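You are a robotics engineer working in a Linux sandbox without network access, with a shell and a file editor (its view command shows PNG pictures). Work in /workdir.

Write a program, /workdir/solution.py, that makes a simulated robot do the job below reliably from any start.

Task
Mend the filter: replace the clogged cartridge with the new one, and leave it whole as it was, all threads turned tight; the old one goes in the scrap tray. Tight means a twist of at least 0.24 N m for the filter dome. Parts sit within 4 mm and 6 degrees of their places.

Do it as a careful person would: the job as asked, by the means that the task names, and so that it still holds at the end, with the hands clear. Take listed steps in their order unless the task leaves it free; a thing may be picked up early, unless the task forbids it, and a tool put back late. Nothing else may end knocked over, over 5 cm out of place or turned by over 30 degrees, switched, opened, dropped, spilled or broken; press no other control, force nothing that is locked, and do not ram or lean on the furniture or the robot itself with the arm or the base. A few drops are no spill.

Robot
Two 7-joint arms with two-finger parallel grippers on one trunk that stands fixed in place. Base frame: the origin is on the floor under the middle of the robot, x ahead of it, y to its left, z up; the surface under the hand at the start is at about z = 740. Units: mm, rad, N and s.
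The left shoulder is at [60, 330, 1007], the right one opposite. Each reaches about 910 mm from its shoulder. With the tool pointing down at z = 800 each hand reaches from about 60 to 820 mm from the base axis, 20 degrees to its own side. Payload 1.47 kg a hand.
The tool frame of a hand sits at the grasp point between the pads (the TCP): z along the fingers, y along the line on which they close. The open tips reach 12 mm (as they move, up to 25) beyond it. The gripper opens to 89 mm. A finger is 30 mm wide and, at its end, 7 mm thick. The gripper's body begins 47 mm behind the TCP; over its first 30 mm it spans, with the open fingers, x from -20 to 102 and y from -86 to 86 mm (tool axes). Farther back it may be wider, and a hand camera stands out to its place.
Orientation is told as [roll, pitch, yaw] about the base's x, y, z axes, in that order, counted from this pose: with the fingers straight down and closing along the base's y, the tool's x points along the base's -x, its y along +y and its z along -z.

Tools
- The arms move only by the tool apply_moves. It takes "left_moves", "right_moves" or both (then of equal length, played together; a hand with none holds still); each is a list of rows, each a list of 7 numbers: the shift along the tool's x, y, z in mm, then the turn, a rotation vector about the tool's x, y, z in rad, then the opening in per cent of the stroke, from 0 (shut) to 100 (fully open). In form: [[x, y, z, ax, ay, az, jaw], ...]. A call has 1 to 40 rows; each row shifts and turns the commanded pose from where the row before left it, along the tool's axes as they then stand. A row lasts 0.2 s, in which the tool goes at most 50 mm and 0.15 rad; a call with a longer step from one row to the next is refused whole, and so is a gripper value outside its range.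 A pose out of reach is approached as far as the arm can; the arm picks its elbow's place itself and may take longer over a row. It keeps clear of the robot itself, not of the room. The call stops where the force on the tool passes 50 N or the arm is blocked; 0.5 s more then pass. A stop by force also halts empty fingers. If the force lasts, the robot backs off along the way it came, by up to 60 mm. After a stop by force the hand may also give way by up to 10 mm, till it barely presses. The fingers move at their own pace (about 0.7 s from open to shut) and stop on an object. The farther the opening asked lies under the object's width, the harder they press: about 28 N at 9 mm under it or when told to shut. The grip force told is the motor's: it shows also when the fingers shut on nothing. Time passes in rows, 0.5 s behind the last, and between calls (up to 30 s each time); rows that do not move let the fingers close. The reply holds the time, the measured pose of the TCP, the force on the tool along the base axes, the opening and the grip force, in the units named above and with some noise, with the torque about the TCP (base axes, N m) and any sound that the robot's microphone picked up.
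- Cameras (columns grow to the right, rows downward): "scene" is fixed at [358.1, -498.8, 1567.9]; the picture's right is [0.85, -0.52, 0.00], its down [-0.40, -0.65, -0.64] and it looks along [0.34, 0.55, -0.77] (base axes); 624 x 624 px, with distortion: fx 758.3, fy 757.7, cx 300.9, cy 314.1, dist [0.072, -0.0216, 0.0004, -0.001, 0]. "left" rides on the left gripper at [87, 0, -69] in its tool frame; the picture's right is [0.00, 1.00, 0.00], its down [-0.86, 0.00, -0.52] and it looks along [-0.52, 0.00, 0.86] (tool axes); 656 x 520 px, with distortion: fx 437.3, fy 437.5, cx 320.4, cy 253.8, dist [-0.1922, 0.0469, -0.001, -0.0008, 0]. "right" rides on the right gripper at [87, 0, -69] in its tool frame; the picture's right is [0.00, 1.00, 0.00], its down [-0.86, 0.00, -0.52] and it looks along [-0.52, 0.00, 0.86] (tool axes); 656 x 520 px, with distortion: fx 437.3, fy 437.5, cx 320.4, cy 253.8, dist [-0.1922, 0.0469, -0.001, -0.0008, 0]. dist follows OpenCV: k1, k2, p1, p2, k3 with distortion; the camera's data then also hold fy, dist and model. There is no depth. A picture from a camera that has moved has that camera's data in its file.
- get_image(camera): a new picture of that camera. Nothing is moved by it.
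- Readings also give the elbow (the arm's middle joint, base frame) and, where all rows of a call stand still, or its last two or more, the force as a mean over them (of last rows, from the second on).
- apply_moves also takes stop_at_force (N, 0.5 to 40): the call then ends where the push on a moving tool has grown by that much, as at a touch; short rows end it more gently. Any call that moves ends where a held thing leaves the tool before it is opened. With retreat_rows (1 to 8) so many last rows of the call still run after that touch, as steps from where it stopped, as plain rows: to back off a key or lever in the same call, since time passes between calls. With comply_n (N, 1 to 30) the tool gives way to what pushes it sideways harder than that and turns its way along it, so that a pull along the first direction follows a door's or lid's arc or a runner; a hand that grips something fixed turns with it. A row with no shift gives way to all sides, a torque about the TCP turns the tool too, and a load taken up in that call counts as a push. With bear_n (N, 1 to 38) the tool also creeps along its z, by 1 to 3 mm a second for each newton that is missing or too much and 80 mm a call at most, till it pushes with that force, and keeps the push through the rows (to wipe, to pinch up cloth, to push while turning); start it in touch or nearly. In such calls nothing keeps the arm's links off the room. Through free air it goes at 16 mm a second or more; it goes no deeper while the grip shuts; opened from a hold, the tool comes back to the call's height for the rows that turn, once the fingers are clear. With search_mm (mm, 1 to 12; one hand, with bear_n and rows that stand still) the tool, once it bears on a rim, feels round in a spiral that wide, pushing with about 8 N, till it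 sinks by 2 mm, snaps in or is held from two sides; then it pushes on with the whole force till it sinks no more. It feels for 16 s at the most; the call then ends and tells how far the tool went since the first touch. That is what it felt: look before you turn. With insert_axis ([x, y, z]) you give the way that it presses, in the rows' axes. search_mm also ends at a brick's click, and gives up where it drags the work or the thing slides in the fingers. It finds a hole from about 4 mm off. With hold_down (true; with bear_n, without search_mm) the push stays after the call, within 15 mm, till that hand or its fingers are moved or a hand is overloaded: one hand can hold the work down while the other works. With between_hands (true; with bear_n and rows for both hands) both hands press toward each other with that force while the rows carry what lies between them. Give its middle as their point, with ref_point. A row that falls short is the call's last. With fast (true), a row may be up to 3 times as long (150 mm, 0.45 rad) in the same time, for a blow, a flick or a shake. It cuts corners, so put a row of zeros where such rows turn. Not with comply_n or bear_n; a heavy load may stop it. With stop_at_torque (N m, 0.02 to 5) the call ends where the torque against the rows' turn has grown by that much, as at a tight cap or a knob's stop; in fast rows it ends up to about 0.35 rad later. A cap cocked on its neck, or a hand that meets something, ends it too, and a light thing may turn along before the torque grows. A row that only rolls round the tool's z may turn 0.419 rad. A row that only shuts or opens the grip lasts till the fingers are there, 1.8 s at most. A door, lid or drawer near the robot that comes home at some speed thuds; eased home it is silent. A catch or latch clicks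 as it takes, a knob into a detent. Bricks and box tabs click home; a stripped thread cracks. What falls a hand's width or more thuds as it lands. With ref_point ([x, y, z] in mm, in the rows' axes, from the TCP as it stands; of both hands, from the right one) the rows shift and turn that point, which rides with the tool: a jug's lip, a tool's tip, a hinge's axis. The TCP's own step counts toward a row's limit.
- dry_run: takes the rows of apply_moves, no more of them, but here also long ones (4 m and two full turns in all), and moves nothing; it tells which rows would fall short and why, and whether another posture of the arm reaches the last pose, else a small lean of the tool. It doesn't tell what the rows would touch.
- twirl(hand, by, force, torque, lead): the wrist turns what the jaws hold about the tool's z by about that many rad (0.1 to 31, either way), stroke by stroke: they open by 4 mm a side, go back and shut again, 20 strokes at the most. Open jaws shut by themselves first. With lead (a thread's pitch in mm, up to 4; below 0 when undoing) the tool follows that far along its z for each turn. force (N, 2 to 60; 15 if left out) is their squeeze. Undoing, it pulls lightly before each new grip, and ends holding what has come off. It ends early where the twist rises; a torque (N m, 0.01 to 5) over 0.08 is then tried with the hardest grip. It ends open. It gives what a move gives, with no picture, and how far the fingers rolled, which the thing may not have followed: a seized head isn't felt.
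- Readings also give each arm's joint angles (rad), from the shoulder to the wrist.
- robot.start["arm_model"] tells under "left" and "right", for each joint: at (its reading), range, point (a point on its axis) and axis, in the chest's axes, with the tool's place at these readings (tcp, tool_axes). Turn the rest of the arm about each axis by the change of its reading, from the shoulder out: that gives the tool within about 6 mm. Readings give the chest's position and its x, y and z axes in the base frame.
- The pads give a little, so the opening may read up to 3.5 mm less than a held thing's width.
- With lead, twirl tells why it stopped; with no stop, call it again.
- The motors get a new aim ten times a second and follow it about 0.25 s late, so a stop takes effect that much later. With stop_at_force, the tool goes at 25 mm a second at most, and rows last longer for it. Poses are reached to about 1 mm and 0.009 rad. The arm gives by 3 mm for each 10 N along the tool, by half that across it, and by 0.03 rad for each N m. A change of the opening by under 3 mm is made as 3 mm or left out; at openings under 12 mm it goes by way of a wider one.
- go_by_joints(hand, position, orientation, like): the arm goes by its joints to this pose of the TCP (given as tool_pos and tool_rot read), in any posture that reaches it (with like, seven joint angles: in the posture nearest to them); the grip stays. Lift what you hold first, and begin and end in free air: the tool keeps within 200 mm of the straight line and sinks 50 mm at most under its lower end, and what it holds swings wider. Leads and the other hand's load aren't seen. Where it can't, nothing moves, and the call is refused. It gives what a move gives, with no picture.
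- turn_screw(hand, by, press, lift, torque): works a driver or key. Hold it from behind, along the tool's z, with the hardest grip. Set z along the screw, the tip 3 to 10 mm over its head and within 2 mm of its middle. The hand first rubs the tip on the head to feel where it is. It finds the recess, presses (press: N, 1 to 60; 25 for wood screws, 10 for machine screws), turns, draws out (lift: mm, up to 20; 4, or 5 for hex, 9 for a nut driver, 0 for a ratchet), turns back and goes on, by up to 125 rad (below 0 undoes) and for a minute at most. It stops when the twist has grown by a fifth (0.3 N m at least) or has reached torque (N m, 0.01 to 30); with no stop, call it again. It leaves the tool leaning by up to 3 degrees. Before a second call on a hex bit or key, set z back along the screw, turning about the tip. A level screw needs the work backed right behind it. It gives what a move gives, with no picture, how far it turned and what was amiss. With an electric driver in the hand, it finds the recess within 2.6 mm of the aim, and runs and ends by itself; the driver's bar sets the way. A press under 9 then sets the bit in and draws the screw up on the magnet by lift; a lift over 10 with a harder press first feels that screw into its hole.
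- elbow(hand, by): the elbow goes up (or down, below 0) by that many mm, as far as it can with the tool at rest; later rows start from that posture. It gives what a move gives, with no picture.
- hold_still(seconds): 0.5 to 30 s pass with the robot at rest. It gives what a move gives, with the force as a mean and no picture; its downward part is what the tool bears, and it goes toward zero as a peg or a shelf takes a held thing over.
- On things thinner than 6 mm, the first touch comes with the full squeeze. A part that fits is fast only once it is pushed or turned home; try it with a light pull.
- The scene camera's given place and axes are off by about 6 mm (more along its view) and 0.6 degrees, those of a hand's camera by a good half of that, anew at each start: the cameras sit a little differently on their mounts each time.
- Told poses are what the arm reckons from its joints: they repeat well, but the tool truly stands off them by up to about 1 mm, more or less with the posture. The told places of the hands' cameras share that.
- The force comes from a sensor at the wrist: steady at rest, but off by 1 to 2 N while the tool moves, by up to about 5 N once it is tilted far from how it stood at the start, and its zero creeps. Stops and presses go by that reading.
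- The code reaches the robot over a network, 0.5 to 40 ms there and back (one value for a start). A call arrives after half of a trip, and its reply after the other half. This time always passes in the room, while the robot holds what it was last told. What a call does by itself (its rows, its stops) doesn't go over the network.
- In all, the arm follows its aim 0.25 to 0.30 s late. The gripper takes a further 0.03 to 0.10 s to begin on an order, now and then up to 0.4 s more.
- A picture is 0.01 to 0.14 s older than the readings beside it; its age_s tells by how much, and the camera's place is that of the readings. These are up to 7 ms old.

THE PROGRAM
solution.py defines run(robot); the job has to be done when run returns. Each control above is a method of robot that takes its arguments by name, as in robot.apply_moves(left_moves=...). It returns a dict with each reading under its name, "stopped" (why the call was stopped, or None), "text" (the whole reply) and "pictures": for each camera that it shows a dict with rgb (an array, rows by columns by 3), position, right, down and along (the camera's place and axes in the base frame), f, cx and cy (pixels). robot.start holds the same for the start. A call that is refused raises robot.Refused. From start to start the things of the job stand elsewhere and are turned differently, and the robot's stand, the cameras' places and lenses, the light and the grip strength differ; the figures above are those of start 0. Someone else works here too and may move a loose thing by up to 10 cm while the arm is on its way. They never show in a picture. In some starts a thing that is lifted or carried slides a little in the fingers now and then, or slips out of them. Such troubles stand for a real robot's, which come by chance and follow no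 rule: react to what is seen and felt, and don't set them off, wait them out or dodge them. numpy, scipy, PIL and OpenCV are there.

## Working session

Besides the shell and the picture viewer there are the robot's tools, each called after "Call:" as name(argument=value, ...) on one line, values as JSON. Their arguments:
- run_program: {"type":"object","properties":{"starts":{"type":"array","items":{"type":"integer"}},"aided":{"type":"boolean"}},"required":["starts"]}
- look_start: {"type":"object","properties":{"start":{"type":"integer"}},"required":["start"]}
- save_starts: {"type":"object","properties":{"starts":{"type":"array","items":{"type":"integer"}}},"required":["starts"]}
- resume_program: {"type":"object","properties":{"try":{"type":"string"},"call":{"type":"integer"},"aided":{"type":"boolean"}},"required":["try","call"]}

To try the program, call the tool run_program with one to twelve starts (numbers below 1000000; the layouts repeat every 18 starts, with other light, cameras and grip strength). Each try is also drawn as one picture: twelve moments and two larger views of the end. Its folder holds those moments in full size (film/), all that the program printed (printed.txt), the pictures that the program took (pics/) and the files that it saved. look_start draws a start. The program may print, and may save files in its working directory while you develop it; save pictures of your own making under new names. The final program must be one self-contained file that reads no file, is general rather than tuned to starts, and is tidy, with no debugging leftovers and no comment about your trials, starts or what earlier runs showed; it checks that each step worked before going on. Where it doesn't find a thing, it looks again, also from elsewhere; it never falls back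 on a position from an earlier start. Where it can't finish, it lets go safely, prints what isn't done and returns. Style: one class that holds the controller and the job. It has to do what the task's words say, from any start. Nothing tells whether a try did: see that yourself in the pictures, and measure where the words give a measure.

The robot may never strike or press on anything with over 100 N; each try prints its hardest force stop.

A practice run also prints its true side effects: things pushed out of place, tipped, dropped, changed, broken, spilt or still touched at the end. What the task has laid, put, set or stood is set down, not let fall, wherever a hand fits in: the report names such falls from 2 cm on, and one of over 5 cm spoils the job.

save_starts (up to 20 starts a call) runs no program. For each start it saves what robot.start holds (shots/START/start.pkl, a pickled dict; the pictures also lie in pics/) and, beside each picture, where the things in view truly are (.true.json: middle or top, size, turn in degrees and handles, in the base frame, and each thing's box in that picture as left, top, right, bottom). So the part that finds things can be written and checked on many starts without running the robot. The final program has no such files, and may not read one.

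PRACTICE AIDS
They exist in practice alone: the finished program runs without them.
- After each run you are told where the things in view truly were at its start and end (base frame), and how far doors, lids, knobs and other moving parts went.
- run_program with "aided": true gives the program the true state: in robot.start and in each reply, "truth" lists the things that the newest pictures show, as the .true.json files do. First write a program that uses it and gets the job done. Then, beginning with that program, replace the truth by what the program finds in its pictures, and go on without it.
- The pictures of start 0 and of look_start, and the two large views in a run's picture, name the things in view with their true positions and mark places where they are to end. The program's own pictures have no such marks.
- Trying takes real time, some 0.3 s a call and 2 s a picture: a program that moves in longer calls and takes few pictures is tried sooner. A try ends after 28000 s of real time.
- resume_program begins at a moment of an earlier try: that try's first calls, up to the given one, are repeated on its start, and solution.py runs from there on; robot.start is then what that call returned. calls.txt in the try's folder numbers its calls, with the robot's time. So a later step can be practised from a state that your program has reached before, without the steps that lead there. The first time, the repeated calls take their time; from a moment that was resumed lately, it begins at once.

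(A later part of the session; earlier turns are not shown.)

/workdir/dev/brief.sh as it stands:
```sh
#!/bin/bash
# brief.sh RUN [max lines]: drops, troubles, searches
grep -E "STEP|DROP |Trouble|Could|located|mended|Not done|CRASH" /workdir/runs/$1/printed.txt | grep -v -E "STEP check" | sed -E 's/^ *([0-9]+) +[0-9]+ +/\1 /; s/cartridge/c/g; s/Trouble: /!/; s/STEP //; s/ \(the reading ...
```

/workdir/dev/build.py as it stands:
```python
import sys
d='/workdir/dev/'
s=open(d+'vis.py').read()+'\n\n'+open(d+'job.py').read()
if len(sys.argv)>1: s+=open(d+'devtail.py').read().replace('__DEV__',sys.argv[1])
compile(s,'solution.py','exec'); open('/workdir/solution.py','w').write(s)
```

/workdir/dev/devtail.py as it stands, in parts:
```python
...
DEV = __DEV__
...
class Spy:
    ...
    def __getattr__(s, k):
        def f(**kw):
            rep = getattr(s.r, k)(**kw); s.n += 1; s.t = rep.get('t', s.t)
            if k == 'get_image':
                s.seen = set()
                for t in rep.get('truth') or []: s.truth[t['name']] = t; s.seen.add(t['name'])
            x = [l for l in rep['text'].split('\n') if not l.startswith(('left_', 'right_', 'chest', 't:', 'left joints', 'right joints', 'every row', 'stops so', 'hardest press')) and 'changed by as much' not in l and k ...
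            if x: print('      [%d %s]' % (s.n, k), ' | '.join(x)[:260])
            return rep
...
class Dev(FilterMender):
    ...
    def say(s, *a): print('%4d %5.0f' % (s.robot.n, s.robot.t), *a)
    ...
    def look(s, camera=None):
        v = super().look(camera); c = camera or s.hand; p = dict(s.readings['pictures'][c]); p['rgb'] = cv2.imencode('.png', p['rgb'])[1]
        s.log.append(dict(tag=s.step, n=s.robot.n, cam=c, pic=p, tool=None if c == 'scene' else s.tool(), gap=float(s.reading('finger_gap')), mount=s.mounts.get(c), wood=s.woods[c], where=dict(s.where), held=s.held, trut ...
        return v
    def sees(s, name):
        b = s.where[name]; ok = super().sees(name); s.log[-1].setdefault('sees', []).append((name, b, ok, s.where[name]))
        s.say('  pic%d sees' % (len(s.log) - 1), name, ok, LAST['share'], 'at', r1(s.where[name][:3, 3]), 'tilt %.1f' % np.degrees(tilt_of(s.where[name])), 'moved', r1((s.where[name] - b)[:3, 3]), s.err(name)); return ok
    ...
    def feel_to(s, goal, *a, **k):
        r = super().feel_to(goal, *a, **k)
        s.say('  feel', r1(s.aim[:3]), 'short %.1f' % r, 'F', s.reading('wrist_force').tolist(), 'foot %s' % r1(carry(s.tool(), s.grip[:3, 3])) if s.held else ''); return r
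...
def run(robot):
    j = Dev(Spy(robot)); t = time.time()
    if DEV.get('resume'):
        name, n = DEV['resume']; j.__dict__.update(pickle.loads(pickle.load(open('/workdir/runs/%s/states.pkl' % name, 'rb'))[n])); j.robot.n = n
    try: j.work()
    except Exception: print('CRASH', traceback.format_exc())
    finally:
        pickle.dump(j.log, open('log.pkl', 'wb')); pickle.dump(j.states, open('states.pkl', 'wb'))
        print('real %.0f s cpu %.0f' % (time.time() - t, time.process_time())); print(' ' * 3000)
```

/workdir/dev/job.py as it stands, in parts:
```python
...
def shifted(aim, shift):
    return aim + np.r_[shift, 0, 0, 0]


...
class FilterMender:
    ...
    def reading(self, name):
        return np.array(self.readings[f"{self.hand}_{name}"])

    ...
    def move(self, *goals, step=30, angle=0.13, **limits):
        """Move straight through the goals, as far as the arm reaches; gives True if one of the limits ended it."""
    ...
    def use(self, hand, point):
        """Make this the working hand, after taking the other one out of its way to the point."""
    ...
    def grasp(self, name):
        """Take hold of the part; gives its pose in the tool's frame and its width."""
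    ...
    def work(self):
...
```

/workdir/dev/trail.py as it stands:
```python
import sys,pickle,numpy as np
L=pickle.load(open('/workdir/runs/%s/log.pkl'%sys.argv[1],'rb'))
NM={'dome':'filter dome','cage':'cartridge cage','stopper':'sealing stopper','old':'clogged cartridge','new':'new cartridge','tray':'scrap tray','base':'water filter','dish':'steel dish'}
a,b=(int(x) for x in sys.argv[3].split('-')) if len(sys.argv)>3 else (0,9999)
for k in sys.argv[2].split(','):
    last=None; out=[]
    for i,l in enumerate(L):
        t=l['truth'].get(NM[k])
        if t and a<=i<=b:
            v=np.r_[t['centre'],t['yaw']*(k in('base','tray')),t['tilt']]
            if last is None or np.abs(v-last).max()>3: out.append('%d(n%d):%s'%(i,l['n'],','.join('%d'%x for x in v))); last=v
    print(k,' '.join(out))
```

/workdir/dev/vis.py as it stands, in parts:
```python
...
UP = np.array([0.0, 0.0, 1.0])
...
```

```bash
cd /workdir/dev
python3 - <<'E'
s=open('devtail.py').read()
s=s.replace("    try: j.work()\n","    try: exec(open('/workdir/dev/' + DEV['exp']).read(), dict(globals(), j=j)) if DEV.get('exp') else j.work()\n")
s=s.replace("            rep = getattr(s.r, k)(**kw); s.n += 1;","            if s.n > DEV.get('cap', 700): raise SystemError('dev cap')\n            rep = getattr(s.r, k)(**kw); s.n += 1;")
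open('devtail.py','w').write(s)
E
cat > x1.py <<'E'
j.step='x'
grip,width=j.grasp('dome')
def rep(t): j.say(t, np.round(j.aim,2).tolist(),'F',j.reading('wrist_force').tolist(),'T',j.reading('ft_torque').tolist())
rep('shut')
j.feel_to(shifted(j.aim,12*UP),force=5,step=4); rep('lift')
j.look(); j.sees('base'); j.sees('dome')
j.move(shifted(j.aim,-1*UP)); rep('back')
for k in range(8):
    r=j.move(j.aim+[0,0,0.3*4/6.28,0,0,0.3],angle=0.05,stop_at_torque=0.25); rep('ccw %s'%r)
    if r: break
j.look(); j.sees('base'); j.sees('dome')
j.feel_to(shifted(j.aim,12*UP),force=5,step=4); rep('lift')
j.look(); j.sees('base'); j.sees('dome')
E
cd ..; python3 dev/build.py "dict(verbose=1,resume=('023_start60',61),exp='x1.py')"; grep -c . runs/023_start60/calls.txt; sed -n 58,64p runs/023_start60/calls.txt
```

```text
465
58 187.7 s get_image
59 191.7 s apply_moves
60 195.5 s apply_moves
61 195.5 s get_image
62 199.4 s apply_moves
63 199.4 s dry_run
64 203.0 s apply_moves
```

Call:
resume_program(try="023_start60", call=61, aided=true)

```text
start 60: the program crashed; ended at 196 s after 0 calls; force stops 0; side effects: none; picture: runs/024_start60/film.png
truly, at the start (base frame, mm): water filter middle [598.0, 32.0, 810.0], turned -71.0 degrees; new cartridge middle [612.0, 245.0, 794.0], turned 109.0 degrees; cartridge cage middle [575.0, 73.0, 816.0], turned -71.0 degrees; filter dome middle [575.0, 73.0, 841.0], turned -71.0 degrees; clogged cartridge middle [575.0, 73.0, 814.0], turned -71.0 degrees; scrap top [600.0, -272.0, 744.0], turned -112.0 degrees; steel dish middle [612.0, 245.0, 745.0], turned -71.0 degrees; scrap tray middle [600.0, -272.0, 760.0], turned -112.0 degrees
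truly, at the end (base frame, mm): water filter middle [598.0, 32.0, 810.0], turned -71.0 degrees; new cartridge middle [612.0, 245.0, 794.0], turned 109.0 degrees; cartridge cage middle [575.0, 73.0, 816.0], turned -71.0 degrees; filter dome middle [575.0, 73.0, 851.0], turned -122.0 degrees; clogged cartridge middle [575.0, 73.0, 814.0], turned -71.0 degrees; scrap top [600.0, -272.0, 744.0], turned -112.0 degrees; scrap tray middle [600.0, -272.0, 760.0], turned -112.0 degrees; network plug middle [616.0, -488.0, 746.0], turned 90.0 degrees; network plug middle [616.0, -532.0, 746.0], turned 90.0 degrees; steel dish middle [612.0, 245.0, 745.0], turned -71.0 degrees; blue network lead middle [748.0, -510.0, 743.0]; power plug middle [618.0, -588.0, 745.0], turned 90.0 degrees; teal t-shirt middle [679.0, 483.0, 781.0], its own corners (two of the hem, then the upper outer ends) [[744.0, 483.0, 746.0], [683.0, 481.0, 746.0], [645.0, 577.0, 746.0], [730.0, 402.0, 746.0]], the middle of its top edge [604.0, 512.0, 751.0], 18% lying open; black power lead middle [748.0, -610.0, 742.0]; filter leaflet middle [901.0, 12.0, 873.0], turned -90.0 degrees
Traceback (most recent call last):
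  File "solution.py", line 1382, in run
    j = Dev(Spy(robot)); t = time.time()
  File "solution.py", line 1320, in __init__
    rng = np.random.default_rng(int(robot.start['pictures']['scene']['rgb'].sum()) + DEV.get('seed', 0))
                                    ~~~~~~~~~~~~~~~~~~~~~~~^^^^^^^^^
KeyError: 'scene'
```

```bash
cd /workdir; sed -i "s/int(robot.start\['pictures'\]\['scene'\]\['rgb'\].sum())/sum(int(p['rgb'].sum()) for k, p in robot.start.get('pictures', {}).items() if k == 'scene')/" dev/devtail.py; python3 dev/build.py "dict(verbose=1,resume=('023_start60',61),exp='x1.py')"
```

```text
(no output)
```

Call:
resume_program(try="023_start60", call=61, aided=true)

```text
start 60: the program ran to its end; ended at 224 s after 20 calls; force stops 0; side effects: wf dome is still touched; picture: runs/025_start60/film.png
truly, at the start (base frame, mm): water filter middle [598.0, 32.0, 810.0], turned -71.0 degrees; new cartridge middle [612.0, 245.0, 794.0], turned 109.0 degrees; cartridge cage middle [575.0, 73.0, 816.0], turned -71.0 degrees; filter dome middle [575.0, 73.0, 841.0], turned -71.0 degrees; clogged cartridge middle [575.0, 73.0, 814.0], turned -71.0 degrees; scrap top [600.0, -272.0, 744.0], turned -112.0 degrees; steel dish middle [612.0, 245.0, 745.0], turned -71.0 degrees; scrap tray middle [600.0, -272.0, 760.0], turned -112.0 degrees
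truly, at the end (base frame, mm): water filter middle [598.0, 33.0, 810.0], turned -71.0 degrees; new cartridge middle [612.0, 245.0, 794.0], turned 109.0 degrees; cartridge cage middle [575.0, 73.0, 816.0], turned -71.0 degrees; sealing stopper middle [575.0, 74.0, 865.0], turned -71.0 degrees; filter dome middle [577.0, 70.0, 856.0], turned -70.0 degrees; clogged cartridge middle [575.0, 73.0, 814.0], turned -71.0 degrees; scrap top [600.0, -272.0, 744.0], turned -112.0 degrees; steel dish middle [612.0, 245.0, 745.0], turned -71.0 degrees; filter leaflet middle [901.0, 12.0, 873.0], turned -90.0 degrees; scrap tray middle [600.0, -272.0, 760.0], turned -112.0 degrees; teal t-shirt middle [679.0, 483.0, 781.0], its own corners (two of the hem, then the upper outer ends) [[744.0, 483.0, 746.0], [683.0, 481.0, 746.0], [645.0, 577.0, 746.0], [730.0, 402.0, 746.0]], the middle of its top edge [604.0, 512.0, 751.0], 18% lying open
```

```bash
cd /workdir; cut -c1-170 runs/025_start60/printed.txt | grep -v travel | grep -v '^ *$' | tail -32
```

```text
  64   200   pic0 sees dome True sh 0.75/0.80 ag 0.83 at [576.0, 74.4, 774.3] tilt 0.0 moved [1.4, 0.4, -0.0] ERR [1.0, 1.4, -0.4] tilt 0/0
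  65   203   feel [576.1, 74.2, 931.8] short 0.2 F [0.5, -0.1, 0.3] 
  66   203   pic1 sees base True sh 0.67/0.67 ag 0.80 at [574.1, 73.7, 739.7] tilt 0.0 moved [-0.5, -0.3, -0.0] ERR [-0.7, 0.9, -0.3] tilt 0/0
  66   203   pic1 sees dome True sh 0.73/0.77 ag 0.74 at [575.8, 74.2, 774.2] tilt 0.0 moved [0.3, 0.1, -0.0] ERR [0.8, 1.1, -0.5] tilt 0/0
  67   205   shut 37.6 [576.1, 73.9, 931.8, 0.0, 0.0, 0.16] F [0.4, -0.2, -0.1]
  67   205 shut [576.1, 73.9, 931.8, 0.0, 0.0, 0.16] F [0.4, -0.2, -0.1] T [0.02, 0.06, 0.01]
  68   206   feel [576.2, 73.9, 932.1] short 11.7 F [0.7, -0.2, 0.1] 
  68   206 lift [576.2, 73.9, 932.1, 0.0, 0.0, 0.16] F [0.7, -0.2, 0.1] T [0.01, 0.12, 0.01]
  69   206   pic2 sees base True sh 0.68/0.68 ag 0.82 at [573.6, 73.8, 739.7] tilt 0.0 moved [-0.5, 0.1, -0.0] ERR [-1.0, 0.1, -0.3] tilt 0/0
  69   206   pic2 sees dome True sh 0.73/0.82 ag 0.72 at [575.9, 74.2, 774.3] tilt 0.0 moved [0.6, -0.1, 0.1] ERR [0.9, 1.2, -0.4] tilt 0/0
  70   207 back [576.1, 74.1, 931.9, 0.0, 0.0, 0.16] F [0.5, -0.3, 2.2] T [-0.01, 0.12, 0.02]
  71   209 ccw False [575.9, 74.1, 931.9, 0.0, 0.0, 0.46] F [0.1, -0.4, 2.7] T [0.0, 0.11, 0.0]
  72   211 ccw False [575.8, 74.7, 931.9, 0.0, 0.0, 0.76] F [0.0, -0.3, 2.6] T [0.06, 0.14, 0.0]
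  73   213 ccw False [575.8, 74.1, 931.9, 0.0, 0.0, 1.06] F [0.0, 0.0, 2.1] T [0.0, 0.05, 0.01]
  74   215     cmd apply_moves at [576.0, 73.9, 931.8, 0.01, 0.0, 1.08] miss [0.2, -0.2, -0.291, 0.007, 0.002, -0.287] F [-1.0, 1.1, 2.7] T [0.16, 0.23, 0.0] gap 37.6 elb
  74   215 ccw False [576.0, 73.9, 931.8, 0.01, 0.0, 1.08] F [-1.0, 1.1, 2.7] T [0.16, 0.23, 0.0]
  75   217     cmd apply_moves at [576.0, 73.8, 931.8, 0.01, 0.0, 1.08] miss [0.0, -0.1, -0.191, 0.0, 0.0, -0.3] F [-1.2, 1.1, 2.7] T [0.14, 0.2, 0.0] gap 37.6 elbow [343
  75   217 ccw False [576.0, 73.8, 931.8, 0.01, 0.0, 1.08] F [-1.2, 1.1, 2.7] T [0.14, 0.2, 0.0]
  76   219     cmd apply_moves at [576.0, 73.8, 931.8, 0.01, 0.0, 1.08] miss [0.0, 0.0, -0.191, 0.0, 0.0, -0.3] F [-1.2, 1.2, 2.5] T [0.14, 0.21, 0.0] gap 37.6 elbow [343
  76   219 ccw False [576.0, 73.8, 931.8, 0.01, 0.0, 1.08] F [-1.2, 1.2, 2.5] T [0.14, 0.21, 0.0]
  77   220     cmd apply_moves at [576.0, 73.8, 931.8, 0.01, 0.0, 1.08] miss [0.0, 0.0, -0.191, 0.0, 0.0, -0.3] F [-1.2, 1.1, 2.7] T [0.14, 0.21, 0.0] gap 37.6 elbow [343
  77   220 ccw False [576.0, 73.8, 931.8, 0.01, 0.0, 1.08] F [-1.2, 1.1, 2.7] T [0.14, 0.21, 0.0]
  78   222     cmd apply_moves at [576.0, 73.8, 931.8, 0.01, 0.0, 1.08] miss [0.0, 0.0, -0.191, 0.0, 0.0, -0.3] F [-1.2, 0.9, 2.7] T [0.16, 0.2, -0.01] gap 37.6 elbow [34
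  78   222 ccw False [576.0, 73.8, 931.8, 0.01, 0.0, 1.08] F [-1.2, 0.9, 2.7] T [0.16, 0.2, -0.01]
  79   222   pic3 sees base True sh 0.77/0.77 ag 0.63 at [574.9, 73.7, 739.7] tilt 0.0 moved [1.4, -0.1, 0.0] ERR [0.3, -0.1, -0.3] tilt 0/0
  79   222   pic3 sees dome True sh 0.69/0.73 ag 0.72 at [576.4, 73.3, 774.3] tilt 0.0 moved [-0.8, -0.8, -0.0] ERR [1.4, 0.3, -0.4] tilt 0/0
      [80 apply_moves] right hand out of reach, approached as far as the arm can: row 3 (row 3: joint 7 at its end (1 is at the shoulder); short by 5.0 mm and 0.0 rad)
  80   224   feel [576.9, 71.4, 936.9] short 7.4 F [0.9, -0.1, -1.2] 
  80   224 lift [576.9, 71.4, 936.9, 0.01, 0.0, 1.08] F [0.9, -0.1, -1.2] T [0.01, 0.14, 0.02]
  81   224   pic4 sees base True sh 0.76/0.76 ag 0.63 at [575.0, 73.9, 739.7] tilt 0.0 moved [0.1, 0.2, -0.0] ERR [0.3, 0.1, -0.3] tilt 0/0
  81   224   pic4 sees dome True sh 0.36/0.82 ag 0.73 at [578.1, 71.4, 779.2] tilt 0.3 moved [1.6, -2.1, 5.0] ERR [0.9, 0.1, -0.5] tilt 0/0
real 61 s cpu 2
```

```bash
cd /workdir; cat > dev/x1.py <<'E'
j.step='x'
j.use('left', j.where['dome'][:3,3])
grip,width=j.grasp('dome')
def rep(t): j.say(t, np.round(j.aim,2).tolist(),'F',j.reading('wrist_force').tolist(),'T',j.reading('ft_torque').tolist())
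for k in range(5):
    if j.feel_to(shifted(j.aim,12*UP),force=5,step=4)<3: break
    if k>0:
        r=j.move(j.aim+[0,0,0,0,0,0.3],angle=0.05,stop_at_torque=0.2); rep('ccw %s'%r)
j.look(); j.sees('base'); j.sees('dome')
E
python3 dev/build.py "dict(verbose=1,resume=('023_start57',58),exp='x1.py')"
```

```text
(no output)
```

Call:
resume_program(try="023_start57", call=58, aided=true)

```text
start 57: the program ran to its end; ended at 210 s after 13 calls; force stops 0; side effects: wf dome is still touched; picture: runs/026_start57/film.png
truly, at the start (base frame, mm): water filter middle [565.0, 40.0, 810.0], turned -75.0 degrees; new cartridge middle [571.0, 286.0, 794.0], turned 86.0 degrees; cartridge cage middle [545.0, 83.0, 816.0], turned -75.0 degrees; filter dome middle [545.0, 83.0, 841.0], turned -75.0 degrees; clogged cartridge middle [545.0, 83.0, 814.0], turned -75.0 degrees; scrap top [577.0, -300.0, 744.0], turned -66.0 degrees; scrap tray middle [577.0, -300.0, 760.0], turned -66.0 degrees
truly, at the end (base frame, mm): water filter middle [565.0, 41.0, 810.0], turned -74.0 degrees; new cartridge middle [571.0, 286.0, 794.0], turned 86.0 degrees; cartridge cage middle [545.0, 82.0, 816.0], turned -74.0 degrees; sealing stopper middle [545.0, 83.0, 865.0], turned -74.0 degrees; filter dome middle [545.0, 83.0, 862.0], turned -114.0 degrees; clogged cartridge middle [544.0, 83.0, 814.0], turned -74.0 degrees; scrap top [577.0, -300.0, 744.0], turned -66.0 degrees; steel dish middle [571.0, 286.0, 745.0], turned -94.0 degrees; scrap tray middle [577.0, -300.0, 760.0], turned -66.0 degrees; bottom letter boxes door middle [547.0, -606.0, 1070.0], turned to 0.0 degrees (shut 0.0, open 105.0); network plug middle [566.0, -438.0, 746.0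], turned 90.0 degrees; filter leaflet middle [865.0, -6.0, 873.0], turned -98.0 degrees; network plug middle [566.0, -482.0, 746.0], turned 90.0 degrees; power plug middle [568.0, -538.0, 745.0], turned 90.0 degrees; blue network lead middle [698.0, -460.0, 743.0]; power plug middle [568.0, -582.0, 745.0], turned 90.0 degrees
truly, parts that move: bottom letter boxes door turns from 0 (shut) to 105 (open) degrees: 0 at the start, 0 to 0 on the way, 0 at the end
```

```bash
cd /workdir; cut -c1-170 runs/026_start57/printed.txt | grep -v travel | grep -v '^ *$' | tail -12; awk '$1>=974 && $1<=1090' runs/023_start54/printed.txt | grep -E "pic|feel|shut|STEP" | cut -c1-165 | head -50
```

```text
  62   199   pic0 sees dome True sh 0.77/0.78 ag 0.84 at [544.6, 82.8, 774.1] tilt 0.0 moved [0.3, 0.2, 0.0] ERR [-0.4, -0.2, -0.6] tilt 0/0
  63   202   feel [543.4, 82.9, 931.8] short 1.2 F [0.5, 0.3, 0.4] 
  64   202   pic1 sees base True sh 0.82/0.82 ag 0.69 at [544.3, 82.8, 739.5] tilt 0.0 moved [-0.3, -0.1, -0.0] ERR [-0.1, 0.5, -0.5] tilt 0/0
  64   202   pic1 sees dome True sh 0.73/0.73 ag 0.74 at [544.2, 82.8, 774.1] tilt 0.0 moved [-0.1, 0.0, 0.0] ERR [-0.8, -0.2, -0.6] tilt 0/0
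  66   204   shut 37.6 [544.7, 82.3, 932.2, 0.0, 0.0, 0.03] F [-0.1, 0.2, 2.9]
  67   206   feel [544.7, 82.4, 932.2] short 12.0 F [0.7, -0.1, 0.6] 
  68   207   feel [544.5, 82.5, 932.6] short 11.6 F [-0.9, 1.2, 3.8] 
  69   208 ccw False [544.5, 82.5, 932.6, 0.0, 0.0, 0.33] F [0.3, 0.1, 0.4] T [-0.04, 0.03, -0.02]
  70   210   feel [544.8, 82.4, 944.0] short 0.7 F [0.5, 0.3, -1.3] 
  71   210   pic2 sees base True sh 0.80/0.80 ag 0.80 at [543.9, 83.4, 739.5] tilt 0.0 moved [-0.4, 0.6, -0.0] ERR [-0.3, 0.2, -0.5] tilt 0/0
  71   210   pic2 sees dome True sh 0.28/0.79 ag 0.75 at [543.8, 82.9, 785.5] tilt 0.2 moved [0.0, -0.5, 11.4] ERR [-1.0, 0.1, -0.2] tilt 0/0
real 29 s cpu 2
 974  2208   pic428 sees cage True sh 0.54/0.73 ag 0.69 at [508.1, 326.4, 766.3] tilt 1.1 moved [-0.1, 0.8, 0.3] ERR [-0.4, -0.5, -0.1] tilt 1/1
 974  2208 STEP mount stopper
 977  2212   pic429 sees stopper True sh 0.77/0.79 ag 0.93 at [486.6, 203.1, 740.0] tilt 0.0 moved [0.7, -0.6, 0.0] ERR [-0.4, -0.9, -0.2] tilt 0/0
 978  2214   feel [485.9, 203.1, 781.8] short 0.7 F [0.1, 0.5, -0.3] 
 979  2214   pic430 sees stopper True sh 0.54/0.65 ag 0.97 at [486.6, 203.8, 738.6] tilt 0.0 moved [0.0, 0.8, -1.4] ERR [-0.4, -0.2, -1.5] tilt 0/0
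 981  2217   shut 27.6 [486.7, 203.8, 781.0, 0.0, 0.0, 1.41] F [0.1, 0.6, -0.3]
 982  2218   feel [486.8, 203.2, 793.1] short 0.6 F [0.3, 0.5, -0.8] foot [487.0, 203.2, 750.7]
 984  2220   pic431 sees stopper True sh 0.51/0.73 ag 0.70 at [487.1, 205.6, 769.0] tilt 4.0 moved [0.3, 1.9, -0.3] ERR [-0.4, 0.8, -2.1] tilt 4/0
 987  2226   pic432 sees stopper True sh 0.76/0.80 ag 0.74 at [507.0, 324.8, 899.0] tilt 0.4 moved [-0.1, 0.4, -0.0] ERR [-1.0, 0.7, -2.1] tilt 0/4
 987  2226   pic432 sees base True sh 0.78/0.78 ag 0.67 at [507.4, 325.3, 740.0] tilt 0.2 moved [-0.1, 0.0, 0.0] ERR [-0.4, 0.5, -1.0] tilt 0/1
 987  2226   pic432 sees cage True sh 0.73/0.75 ag 0.70 at [508.1, 326.5, 766.3] tilt 1.1 moved [0.1, 0.1, 0.0] ERR [-0.4, -0.3, -0.1] tilt 1/1
 988  2228   feel [508.6, 325.3, 913.0] short 0.5 F [0.1, 0.4, -0.5] foot [507.8, 325.0, 870.3]
 992  2233   feel [508.9, 325.6, 906.0] short 16.3 F [-0.5, 0.9, 0.4] foot [508.1, 325.3, 863.3]
 993  2234   feel [507.7, 326.4, 912.6] short 1.0 F [-0.2, 0.4, -0.6] foot [506.9, 326.1, 869.9]
 997  2239   feel [509.5, 327.0, 905.9] short 16.0 F [-0.4, 0.3, 0.1] foot [508.7, 326.7, 863.2]
 998  2240   feel [507.4, 324.0, 912.5] short 0.8 F [0.1, 0.6, -0.6] foot [506.6, 323.7, 869.8]
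 999  2241   feel [507.6, 324.0, 907.8] short 18.8 F [0.1, 0.6, -0.3] foot [506.8, 323.7, 865.1]
1000  2242   feel [506.9, 326.2, 913.5] short 0.6 F [0.0, 0.1, -0.6] foot [506.1, 325.9, 870.8]
1001  2244   feel [507.3, 326.3, 903.6] short 13.6 F [-0.2, 0.7, -0.6] foot [506.4, 326.0, 860.9]
1005  2248   pic433 sees stopper True sh 0.85/0.88 ag 0.94 at [506.7, 324.1, 860.9] tilt 0.0 moved [0.3, -1.9, -0.0] ERR [-0.3, -0.9, 0.8] tilt 0/4
1005  2248 STEP mount stopper
1008  2250   pic434 sees base True sh 0.80/0.80 ag 0.61 at [507.5, 325.2, 740.0] tilt 0.2 moved [0.1, -0.0, 0.0] ERR [-0.3, 0.5, -1.0] tilt 0/1
1008  2250   pic434 sees stopper True sh 0.74/0.86 ag 1.00 at [506.2, 323.3, 860.3] tilt 3.4 moved [-0.6, -0.7, -0.6] ERR [-0.6, -0.9, 0.1] tilt 3/4
1009  2253   feel [506.2, 326.3, 901.7] short 1.0 F [-0.5, 0.3, -0.4] 
1010  2253   pic435 sees base True sh 0.66/0.66 ag 0.64 at [507.6, 324.9, 740.0] tilt 0.2 moved [0.1, -0.3, 0.1] ERR [-0.2, 0.2, -0.9] tilt 0/1
1010  2253   pic435 sees stopper True sh 0.81/0.82 ag 1.00 at [506.3, 323.2, 860.3] tilt 3.4 moved [0.0, 0.1, -0.0] ERR [-0.4, -1.1, 0.1] tilt 3/4
1012  2256   shut 27.1 [506.7, 325.4, 901.8, 0.0, 0.0, 1.69] F [-0.2, 0.5, -0.3]
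1013  2257   feel [506.9, 324.7, 914.2] short 0.8 F [-0.4, 0.5, -1.3] foot [507.3, 322.5, 872.7]
1015  2259   pic436 sees stopper True sh 0.69/0.75 ag 0.74 at [507.5, 323.3, 898.4] tilt 3.2 moved [-0.3, -0.2, -0.0] ERR [-0.6, -1.0, 0.2] tilt 3/4
1018  2261   pic437 sees stopper True sh 0.61/0.72 ag 0.72 at [507.1, 324.9, 898.0] tilt 0.3 moved [-0.1, 0.4, -0.7] ERR [0.1, -1.1, -1.1] tilt 0/1
1018  2261   pic437 sees base True sh 0.78/0.78 ag 0.61 at [507.7, 325.0, 740.0] tilt 0.2 moved [0.1, 0.1, 0.0] ERR [-0.1, 0.2, -0.9] tilt 0/1
1018  2261   pic437 sees cage True sh 0.37/0.46 ag 0.64 at [507.6, 326.9, 761.5] tilt 1.1 moved [-0.7, 0.7, -4.9] ERR [0.2, 0.1, -43.9] tilt 1/1
1019  2263   feel [507.2, 324.7, 906.9] short 1.1 F [0.0, 0.5, -1.1] foot [507.0, 325.1, 864.6]
1023  2268   feel [507.0, 325.1, 901.8] short 12.4 F [-0.2, 0.2, -1.2] foot [506.8, 325.4, 859.5]
1024  2269   feel [507.8, 326.3, 908.4] short 0.6 F [-0.7, 0.2, -1.2] foot [507.6, 326.6, 866.1]
1025  2271   feel [507.8, 326.5, 898.2] short 8.5 F [-0.3, 0.4, -1.0] foot [507.6, 326.9, 855.9]
1029  2275   pic438 sees stopper True sh 0.74/0.90 ag 0.94 at [506.7, 324.5, 854.4] tilt 0.0 moved [-0.8, -2.4, -1.5] ERR [-0.3, -0.5, -0.7] tilt 0/1
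1029  2275 STEP mount stopper
1032  2277   pic439 sees base True sh 0.78/0.78 ag 0.62 at [507.2, 325.1, 740.1] tilt 0.2 moved [-0.5, 0.1, 0.0] ERR [-0.6, 0.3, -0.9] tilt 0/1
1032  2277   pic439 sees stopper True sh 0.89/0.91 ag 0.93 at [506.3, 324.4, 854.5] tilt 0.0 moved [0.0, -0.2, 0.0] ERR [-0.7, -0.6, -0.7] tilt 0/1
1033  2280   feel [506.5, 325.7, 896.1] short 1.4 F [-0.4, 0.4, -0.6] 
1034  2280   pic440 sees base True sh 0.67/0.67 ag 0.63 at [507.5, 325.1, 740.1] tilt 0.2 moved [0.2, 0.0, 0.0] ERR [-0.4, 0.4, -0.8] tilt 0/1
1034  2280   pic440 sees stopper True sh 0.73/0.76 ag 1.00 at [506.6, 324.2, 854.5] tilt 0.0 moved [0.1, -0.2, 0.0] ERR [-0.4, -0.8, -0.6] tilt 0/1
1036  2283   shut 27.1 [506.5, 324.0, 896.2, 0.0, 0.0, 1.69] F [-0.1, -0.1, -0.1]
1037  2284   feel [505.8, 324.1, 907.9] short 0.8 F [-0.1, 0.3, -1.3] foot [505.8, 324.2, 866.2]
1039  2286   pic441 sees stopper True sh 0.61/0.70 ag 0.77 at [506.1, 323.9, 896.1] tilt 0.1 moved [-0.4, -0.6, -0.0] ERR [0.1, -1.1, -0.1] tilt 0/1
1042  2288   pic442 sees stopper True sh 0.63/0.72 ag 0.78 at [505.9, 325.4, 895.8] tilt 0.1 moved [-0.2, 0.4, -0.0] ERR [-0.1, -1.5, -0.4] tilt 0/1
1042  2288   pic442 sees base True sh 0.75/0.75 ag 0.61 at [507.5, 325.1, 740.1] tilt 0.2 moved [0.0, -0.1, 0.0] ERR [-0.3, 0.3, -0.8] tilt 0/1
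1042  2288   pic442 sees cage False sh 0.39/0.47 ag 0.56 at [507.5, 327.0, 761.6] tilt 1.1 moved [0.0, 0.0, 0.0] ERR [-0.0, -0.8, -46.8] tilt 1/1
1043  2290   feel [507.4, 325.6, 906.9] short 0.7 F [-0.2, 0.2, -0.6] foot [506.9, 325.6, 865.2]
```

```bash
cd /workdir; awk '$1>=1044 && $1<=1110' runs/023_start54/printed.txt | grep -E "pic|feel|shut|STEP" | cut -c1-165 | awk 'NR<8 || NR%2==0' | head -20; echo; awk '$1>=617 && $1<=790' runs/023_start56/printed.txt | grep -E "pic|feel|shut|STEP" | grep -v "sees base" | cut -c1-165 | head -64
```

```text
1044  2292   feel [507.3, 324.9, 896.3] short 8.2 F [-0.2, 0.2, -0.8] foot [506.8, 324.9, 854.6]
1048  2297   pic443 sees stopper True sh 0.93/0.95 ag 0.93 at [506.4, 323.9, 854.5] tilt 0.0 moved [-0.4, -1.0, -0.0] ERR [-0.6, -1.1, 0.4] tilt 0/1
1048  2297 STEP mount stopper
1051  2298   pic444 sees base True sh 0.76/0.76 ag 0.62 at [507.4, 325.1, 740.1] tilt 0.2 moved [-0.1, 0.0, 0.0] ERR [-0.4, 0.3, -0.8] tilt 0/1
1051  2298   pic444 sees stopper True sh 0.91/0.94 ag 0.93 at [506.2, 323.9, 854.5] tilt 0.0 moved [-0.1, 0.0, -0.0] ERR [-0.8, -1.1, 0.4] tilt 0/1
1052  2301   feel [505.5, 323.9, 896.6] short 0.7 F [-0.1, 0.5, -0.3] 
1053  2301   pic445 sees base True sh 0.68/0.68 ag 0.65 at [507.7, 325.0, 740.2] tilt 0.2 moved [0.3, -0.1, 0.0] ERR [-0.1, 0.2, -0.8] tilt 0/1
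1053  2301   pic445 sees stopper True sh 0.76/0.81 ag 1.00 at [506.6, 323.7, 854.5] tilt 0.0 moved [0.1, -0.1, -0.0] ERR [-0.4, -1.3, 0.4] tilt 0/1
1057  2306   feel [506.7, 323.2, 908.4] short 0.5 F [-0.5, 0.3, -1.3] foot [506.8, 323.5, 866.2]
1062  2310   pic447 sees stopper True sh 0.61/0.72 ag 0.77 at [506.6, 325.5, 894.9] tilt 0.1 moved [-0.1, 0.4, -0.7] ERR [-0.4, -1.5, -0.2] tilt 0/1
1062  2310   pic447 sees cage True sh 0.44/0.49 ag 0.44 at [504.8, 337.6, 761.6] tilt 1.1 moved [-2.8, 10.6, 0.0] ERR [-2.7, 9.8, -45.7] tilt 1/1
1064  2314   feel [505.0, 335.3, 908.3] short 18.0 F [-0.4, -0.1, -0.2] foot [504.4, 336.1, 865.4]
1068  2318   feel [505.4, 335.5, 908.4] short 18.0 F [-0.4, 0.1, -0.2] foot [504.8, 336.3, 865.5]
1071  2321   feel [504.1, 333.9, 908.2] short 18.6 F [-0.1, 0.4, -0.3] foot [503.5, 334.7, 865.3]
1074  2324   feel [503.8, 336.3, 908.5] short 18.9 F [0.1, -0.7, -0.4] foot [503.2, 337.1, 865.6]
1079  2329   feel [505.1, 334.8, 908.3] short 17.7 F [-0.1, 0.0, -0.1] foot [504.5, 335.6, 865.4]
1082  2332   feel [503.6, 335.7, 908.5] short 18.9 F [-0.2, 0.1, -0.3] foot [503.0, 336.5, 865.6]
1087  2337   feel [506.0, 335.4, 908.4] short 18.8 F [-0.3, -0.1, -0.4] foot [505.4, 336.2, 865.5]
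1089  2339   feel [502.3, 336.6, 908.3] short 18.4 F [0.1, -0.9, 0.1] foot [501.7, 337.4, 865.4]
1094  2344   feel [506.0, 334.1, 908.4] short 18.9 F [-0.5, 0.3, -0.3] foot [505.4, 334.9, 865.6]

 617  1376   feel [391.0, 93.8, 864.6] short 0.9 F [0.7, -0.5, -0.6] foot [391.0, 94.2, 783.4]
 619  1379   feel [391.7, 95.4, 846.9] short 4.6 F [0.5, -0.6, 0.3] foot [391.7, 95.8, 765.7]
 623  1384   pic272 sees cage True sh 0.71/0.72 ag 0.64 at [391.8, 95.9, 766.0] tilt 0.0 moved [-0.0, -0.1, -0.0] ERR [-0.2, 0.9, 0.6] tilt 0/0
 623  1384 STEP mount stopper
 626  1389   pic273 sees stopper True sh 0.84/0.86 ag 0.93 at [496.5, 373.0, 739.8] tilt 3.4 moved [-0.1, -0.1, -0.0] ERR [-0.2, 0.4, -0.4] tilt 3/0
 627  1392   feel [494.5, 371.3, 781.8] short 0.1 F [0.8, -0.4, 0.0] 
 628  1392   pic274 sees stopper True sh 0.44/0.57 ag 0.93 at [496.2, 373.4, 739.1] tilt 2.0 moved [-0.3, 0.5, -0.7] ERR [-0.0, 1.0, -1.0] tilt 2/0
 632  1397   shut 27.3 [495.4, 371.7, 780.9, 0.0, 0.0, 0.6] F [0.6, -0.5, 0.0]
 633  1398   feel [495.3, 371.6, 792.9] short 0.1 F [0.7, -0.7, -0.2] foot [496.7, 372.4, 751.1]
 635  1400   pic275 sees stopper True sh 0.61/0.70 ag 0.64 at [496.3, 373.0, 769.4] tilt 1.7 moved [0.0, 0.5, 0.0] ERR [1.0, 0.8, -0.7] tilt 2/0
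 638  1405   pic276 sees stopper True sh 0.62/0.70 ag 0.72 at [392.7, 95.8, 899.1] tilt 0.4 moved [-0.2, 0.0, -0.0] ERR [0.7, 0.9, -1.1] tilt 0/2
 638  1405   pic276 sees cage True sh 0.66/0.68 ag 0.69 at [391.5, 96.0, 766.0] tilt 0.0 moved [-0.2, 0.1, 0.0] ERR [-0.5, 1.0, 0.7] tilt 0/0
 639  1408   feel [391.7, 95.0, 912.2] short 0.4 F [0.6, -0.6, 0.0] foot [391.7, 95.5, 870.4]
 642  1412   feel [391.9, 95.2, 902.2] short 13.6 F [0.6, -0.4, -0.6] foot [391.9, 95.7, 860.4]
 646  1416   pic277 sees stopper True sh 0.74/0.78 ag 0.93 at [391.3, 95.2, 860.4] tilt 0.0 moved [-0.7, -0.6, -0.0] ERR [-0.7, 0.2, 0.2] tilt 0/2
 646  1416 STEP mount stopper
 649  1418   pic278 sees stopper True sh 0.73/0.86 ag 0.93 at [392.2, 94.6, 859.6] tilt 2.4 moved [0.9, -0.6, -0.8] ERR [-0.1, 0.2, -0.6] tilt 2/2
 650  1421   feel [391.2, 96.2, 902.3] short 0.8 F [0.7, -0.7, 0.0] 
 651  1421   pic279 sees stopper True sh 0.68/0.80 ag 1.00 at [392.6, 95.2, 858.6] tilt 2.4 moved [0.5, 0.6, -1.0] ERR [0.4, 0.7, -1.5] tilt 2/2
 655  1427   shut 27.3 [392.4, 97.1, 900.4, 0.0, 0.0, 0.78] F [0.4, -0.2, 0.1]
 656  1428   feel [392.1, 97.1, 913.1] short 0.8 F [0.4, -0.5, -0.7] foot [391.4, 96.0, 871.3]
 658  1430   pic280 sees stopper True sh 0.68/0.73 ag 0.76 at [391.6, 96.3, 897.4] tilt 0.8 moved [0.4, 0.7, 0.0] ERR [0.6, 1.4, -0.8] tilt 1/2
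 661  1432   pic281 sees stopper True sh 0.72/0.72 ag 0.75 at [391.4, 96.2, 897.3] tilt 0.5 moved [-0.4, -0.2, 0.0] ERR [0.4, 1.3, -0.9] tilt 0/2
 661  1432   pic281 sees cage True sh 0.43/0.52 ag 0.60 at [391.4, 95.8, 766.0] tilt 0.0 moved [-0.1, -0.3, -0.0] ERR [0.4, 0.8, -38.3] tilt 0/0
 662  1434   feel [391.9, 95.0, 912.4] short 0.9 F [0.6, -0.4, -0.8] foot [391.5, 94.7, 870.7]
 666  1439   feel [392.2, 96.5, 899.6] short 11.3 F [0.5, -0.6, -0.8] foot [391.7, 96.2, 857.9]
 670  1444   pic282 sees stopper True sh 0.78/0.78 ag 0.93 at [391.3, 95.8, 857.9] tilt 0.0 moved [-0.5, -0.5, 0.0] ERR [0.3, 0.8, -1.3] tilt 0/2
 670  1444 STEP mount stopper
 673  1446   pic283 sees stopper True sh 0.80/0.86 ag 0.93 at [391.4, 95.8, 857.9] tilt 0.0 moved [0.0, 0.1, 0.0] ERR [0.4, 0.8, -1.3] tilt 0/2
 674  1449   feel [390.8, 95.1, 899.7] short 0.9 F [0.7, -0.4, -0.2] 
 675  1449   pic284 sees stopper True sh 0.71/0.74 ag 0.98 at [391.3, 95.8, 857.9] tilt 0.0 moved [0.3, -0.0, -0.0] ERR [0.3, 0.8, -1.2] tilt 0/2
 677  1452   shut 27.3 [391.6, 95.5, 899.9, 0.0, 0.0, 0.78] F [0.5, -0.4, -0.2]
 678  1453   feel [391.4, 95.6, 912.4] short 0.5 F [0.8, -0.3, -0.9] foot [391.3, 95.6, 870.4]
 680  1455   pic285 sees stopper True sh 0.67/0.67 ag 0.73 at [391.0, 96.3, 896.8] tilt 0.1 moved [0.0, 0.5, -0.0] ERR [0.1, 1.3, -1.3] tilt 0/2
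 683  1457   pic286 sees stopper True sh 0.62/0.67 ag 0.73 at [391.4, 95.4, 897.6] tilt 0.1 moved [-0.2, -0.0, -0.0] ERR [0.4, 0.4, -0.5] tilt 0/2
 683  1457   pic286 sees cage True sh 0.59/0.59 ag 0.50 at [400.6, 104.3, 766.1] tilt 0.0 moved [9.2, 8.7, 0.0] ERR [9.6, 9.3, -39.2] tilt 0/0
 684  1459   feel [400.3, 104.3, 912.3] short 0.7 F [0.4, -0.6, -0.8] foot [399.9, 104.7, 870.3]
 686  1462   feel [400.5, 102.7, 901.0] short 12.1 F [-0.1, -0.5, -0.6] foot [400.2, 103.2, 859.0]
 690  1466   pic287 sees stopper True sh 0.74/0.75 ag 0.94 at [389.0, 93.6, 859.0] tilt 0.0 moved [-11.2, -9.6, -0.0] ERR [-1.0, -0.4, 0.8] tilt 0/5
 690  1466 STEP clear_away stopper
 693  1468   pic288 sees stopper True sh 0.72/0.83 ag 0.92 at [390.2, 93.4, 858.6] tilt 3.3 moved [1.5, -0.1, -0.4] ERR [-0.6, -0.4, 0.4] tilt 3/5
 694  1471   feel [387.1, 93.7, 901.2] short 1.1 F [0.7, -0.4, -0.2] 
 695  1471   pic289 sees stopper True sh 0.61/0.72 ag 0.96 at [391.7, 95.0, 857.5] tilt 6.1 moved [1.5, 1.7, -1.1] ERR [0.3, 0.5, -0.8] tilt 6/5
 697  1474   shut 27.3 [387.7, 93.1, 899.2, 0.0, 0.0, 0.78] F [0.8, -0.4, -0.1]
 698  1476   feel [387.2, 93.5, 911.2] short 0.6 F [0.6, -0.5, -0.8] foot [390.3, 96.4, 869.5]
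 700  1478   pic290 sees stopper True sh 0.64/0.69 ag 0.73 at [390.4, 96.5, 898.1] tilt 5.6 moved [-0.3, 0.3, 0.0] ERR [0.4, 0.6, -1.1] tilt 6/5
 703  1483   pic291 sees stopper True sh 0.63/0.74 ag 0.60 at [461.1, 376.2, 768.2] tilt 3.3 moved [1.7, 0.8, -0.4] ERR [1.4, 0.9, -2.0] tilt 3/1
 705  1488   feel [461.2, 374.0, 781.1] short 6.8 F [0.7, -0.2, -0.2] foot [460.3, 374.0, 738.8]
 709  1492   pic292 sees stopper True sh 0.80/0.94 ag 0.87 at [457.8, 372.7, 741.6] tilt 0.0 moved [-2.5, -1.4, 1.6] ERR [-1.2, 0.7, 1.4] tilt 0/0
 709  1492 STEP mount cage
 712  1497   pic293 sees cage True sh 0.69/0.69 ag 0.69 at [392.0, 93.4, 766.1] tilt 0.0 moved [-8.6, -10.9, -0.0] ERR [-0.0, 0.4, 0.7] tilt 0/0
 713  1500   feel [391.1, 93.0, 845.9] short 1.0 F [0.4, -0.3, -0.2] 
 714  1500   pic294 sees cage True sh 0.74/0.75 ag 0.43 at [391.7, 93.4, 766.0] tilt 0.0 moved [-0.3, -0.1, -0.2] ERR [-0.3, 0.4, 0.7] tilt 0/0
 718  1505   shut 49.6 [392.4, 93.5, 846.6, 0.0, 0.0, 0.81] F [0.8, -0.1, -0.2]
 719  1506   feel [393.0, 93.0, 858.5] short 0.8 F [0.8, -0.1, -0.5] foot [392.9, 92.5, 777.9]
 721  1510   pic295 sees cage True sh 0.62/0.70 ag 0.64 at [392.6, 94.1, 894.5] tilt 0.2 moved [0.1, 1.1, -0.0] ERR [0.5, 1.2, 0.1] tilt 0/0
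 724  1512   pic296 sees cage True sh 0.69/0.70 ag 0.58 at [391.1, 94.0, 894.4] tilt 0.1 moved [0.1, -0.3, -0.0] ERR [0.1, 0.1, 0.0] tilt 0/0
 724  1512   pic296 sees new cartridge True sh 0.50/0.56 ag 0.72 at [391.9, 94.2, 764.2] tilt 0.0 moved [0.7, -0.5, -0.0] ERR [-0.1, 0.2, 0.3] tilt 0/0
 725  1514   feel [390.9, 94.3, 951.5] short 1.3 F [0.5, -0.1, -0.5] foot [390.9, 94.5, 870.9]
 729  1524   feel [391.3, 93.0, 864.2] short 1.6 F [0.6, -0.3, -0.5] foot [391.2, 93.3, 783.6]
 730  1525   feel [391.4, 94.7, 864.0] short 0.1 F [0.7, -0.2, -0.6] foot [391.4, 94.9, 783.4]
 731  1527   feel [391.9, 94.4, 846.7] short 4.0 F [0.6, -0.1, 0.2] foot [391.9, 94.6, 766.1]
 735  1532   pic297 sees cage True sh 0.75/0.75 ag 0.66 at [391.6, 94.6, 766.0] tilt 0.0 moved [-0.2, -0.1, -0.0] ERR [-0.4, 0.6, 0.6] tilt 0/0
 735  1532 STEP mount stopper
```

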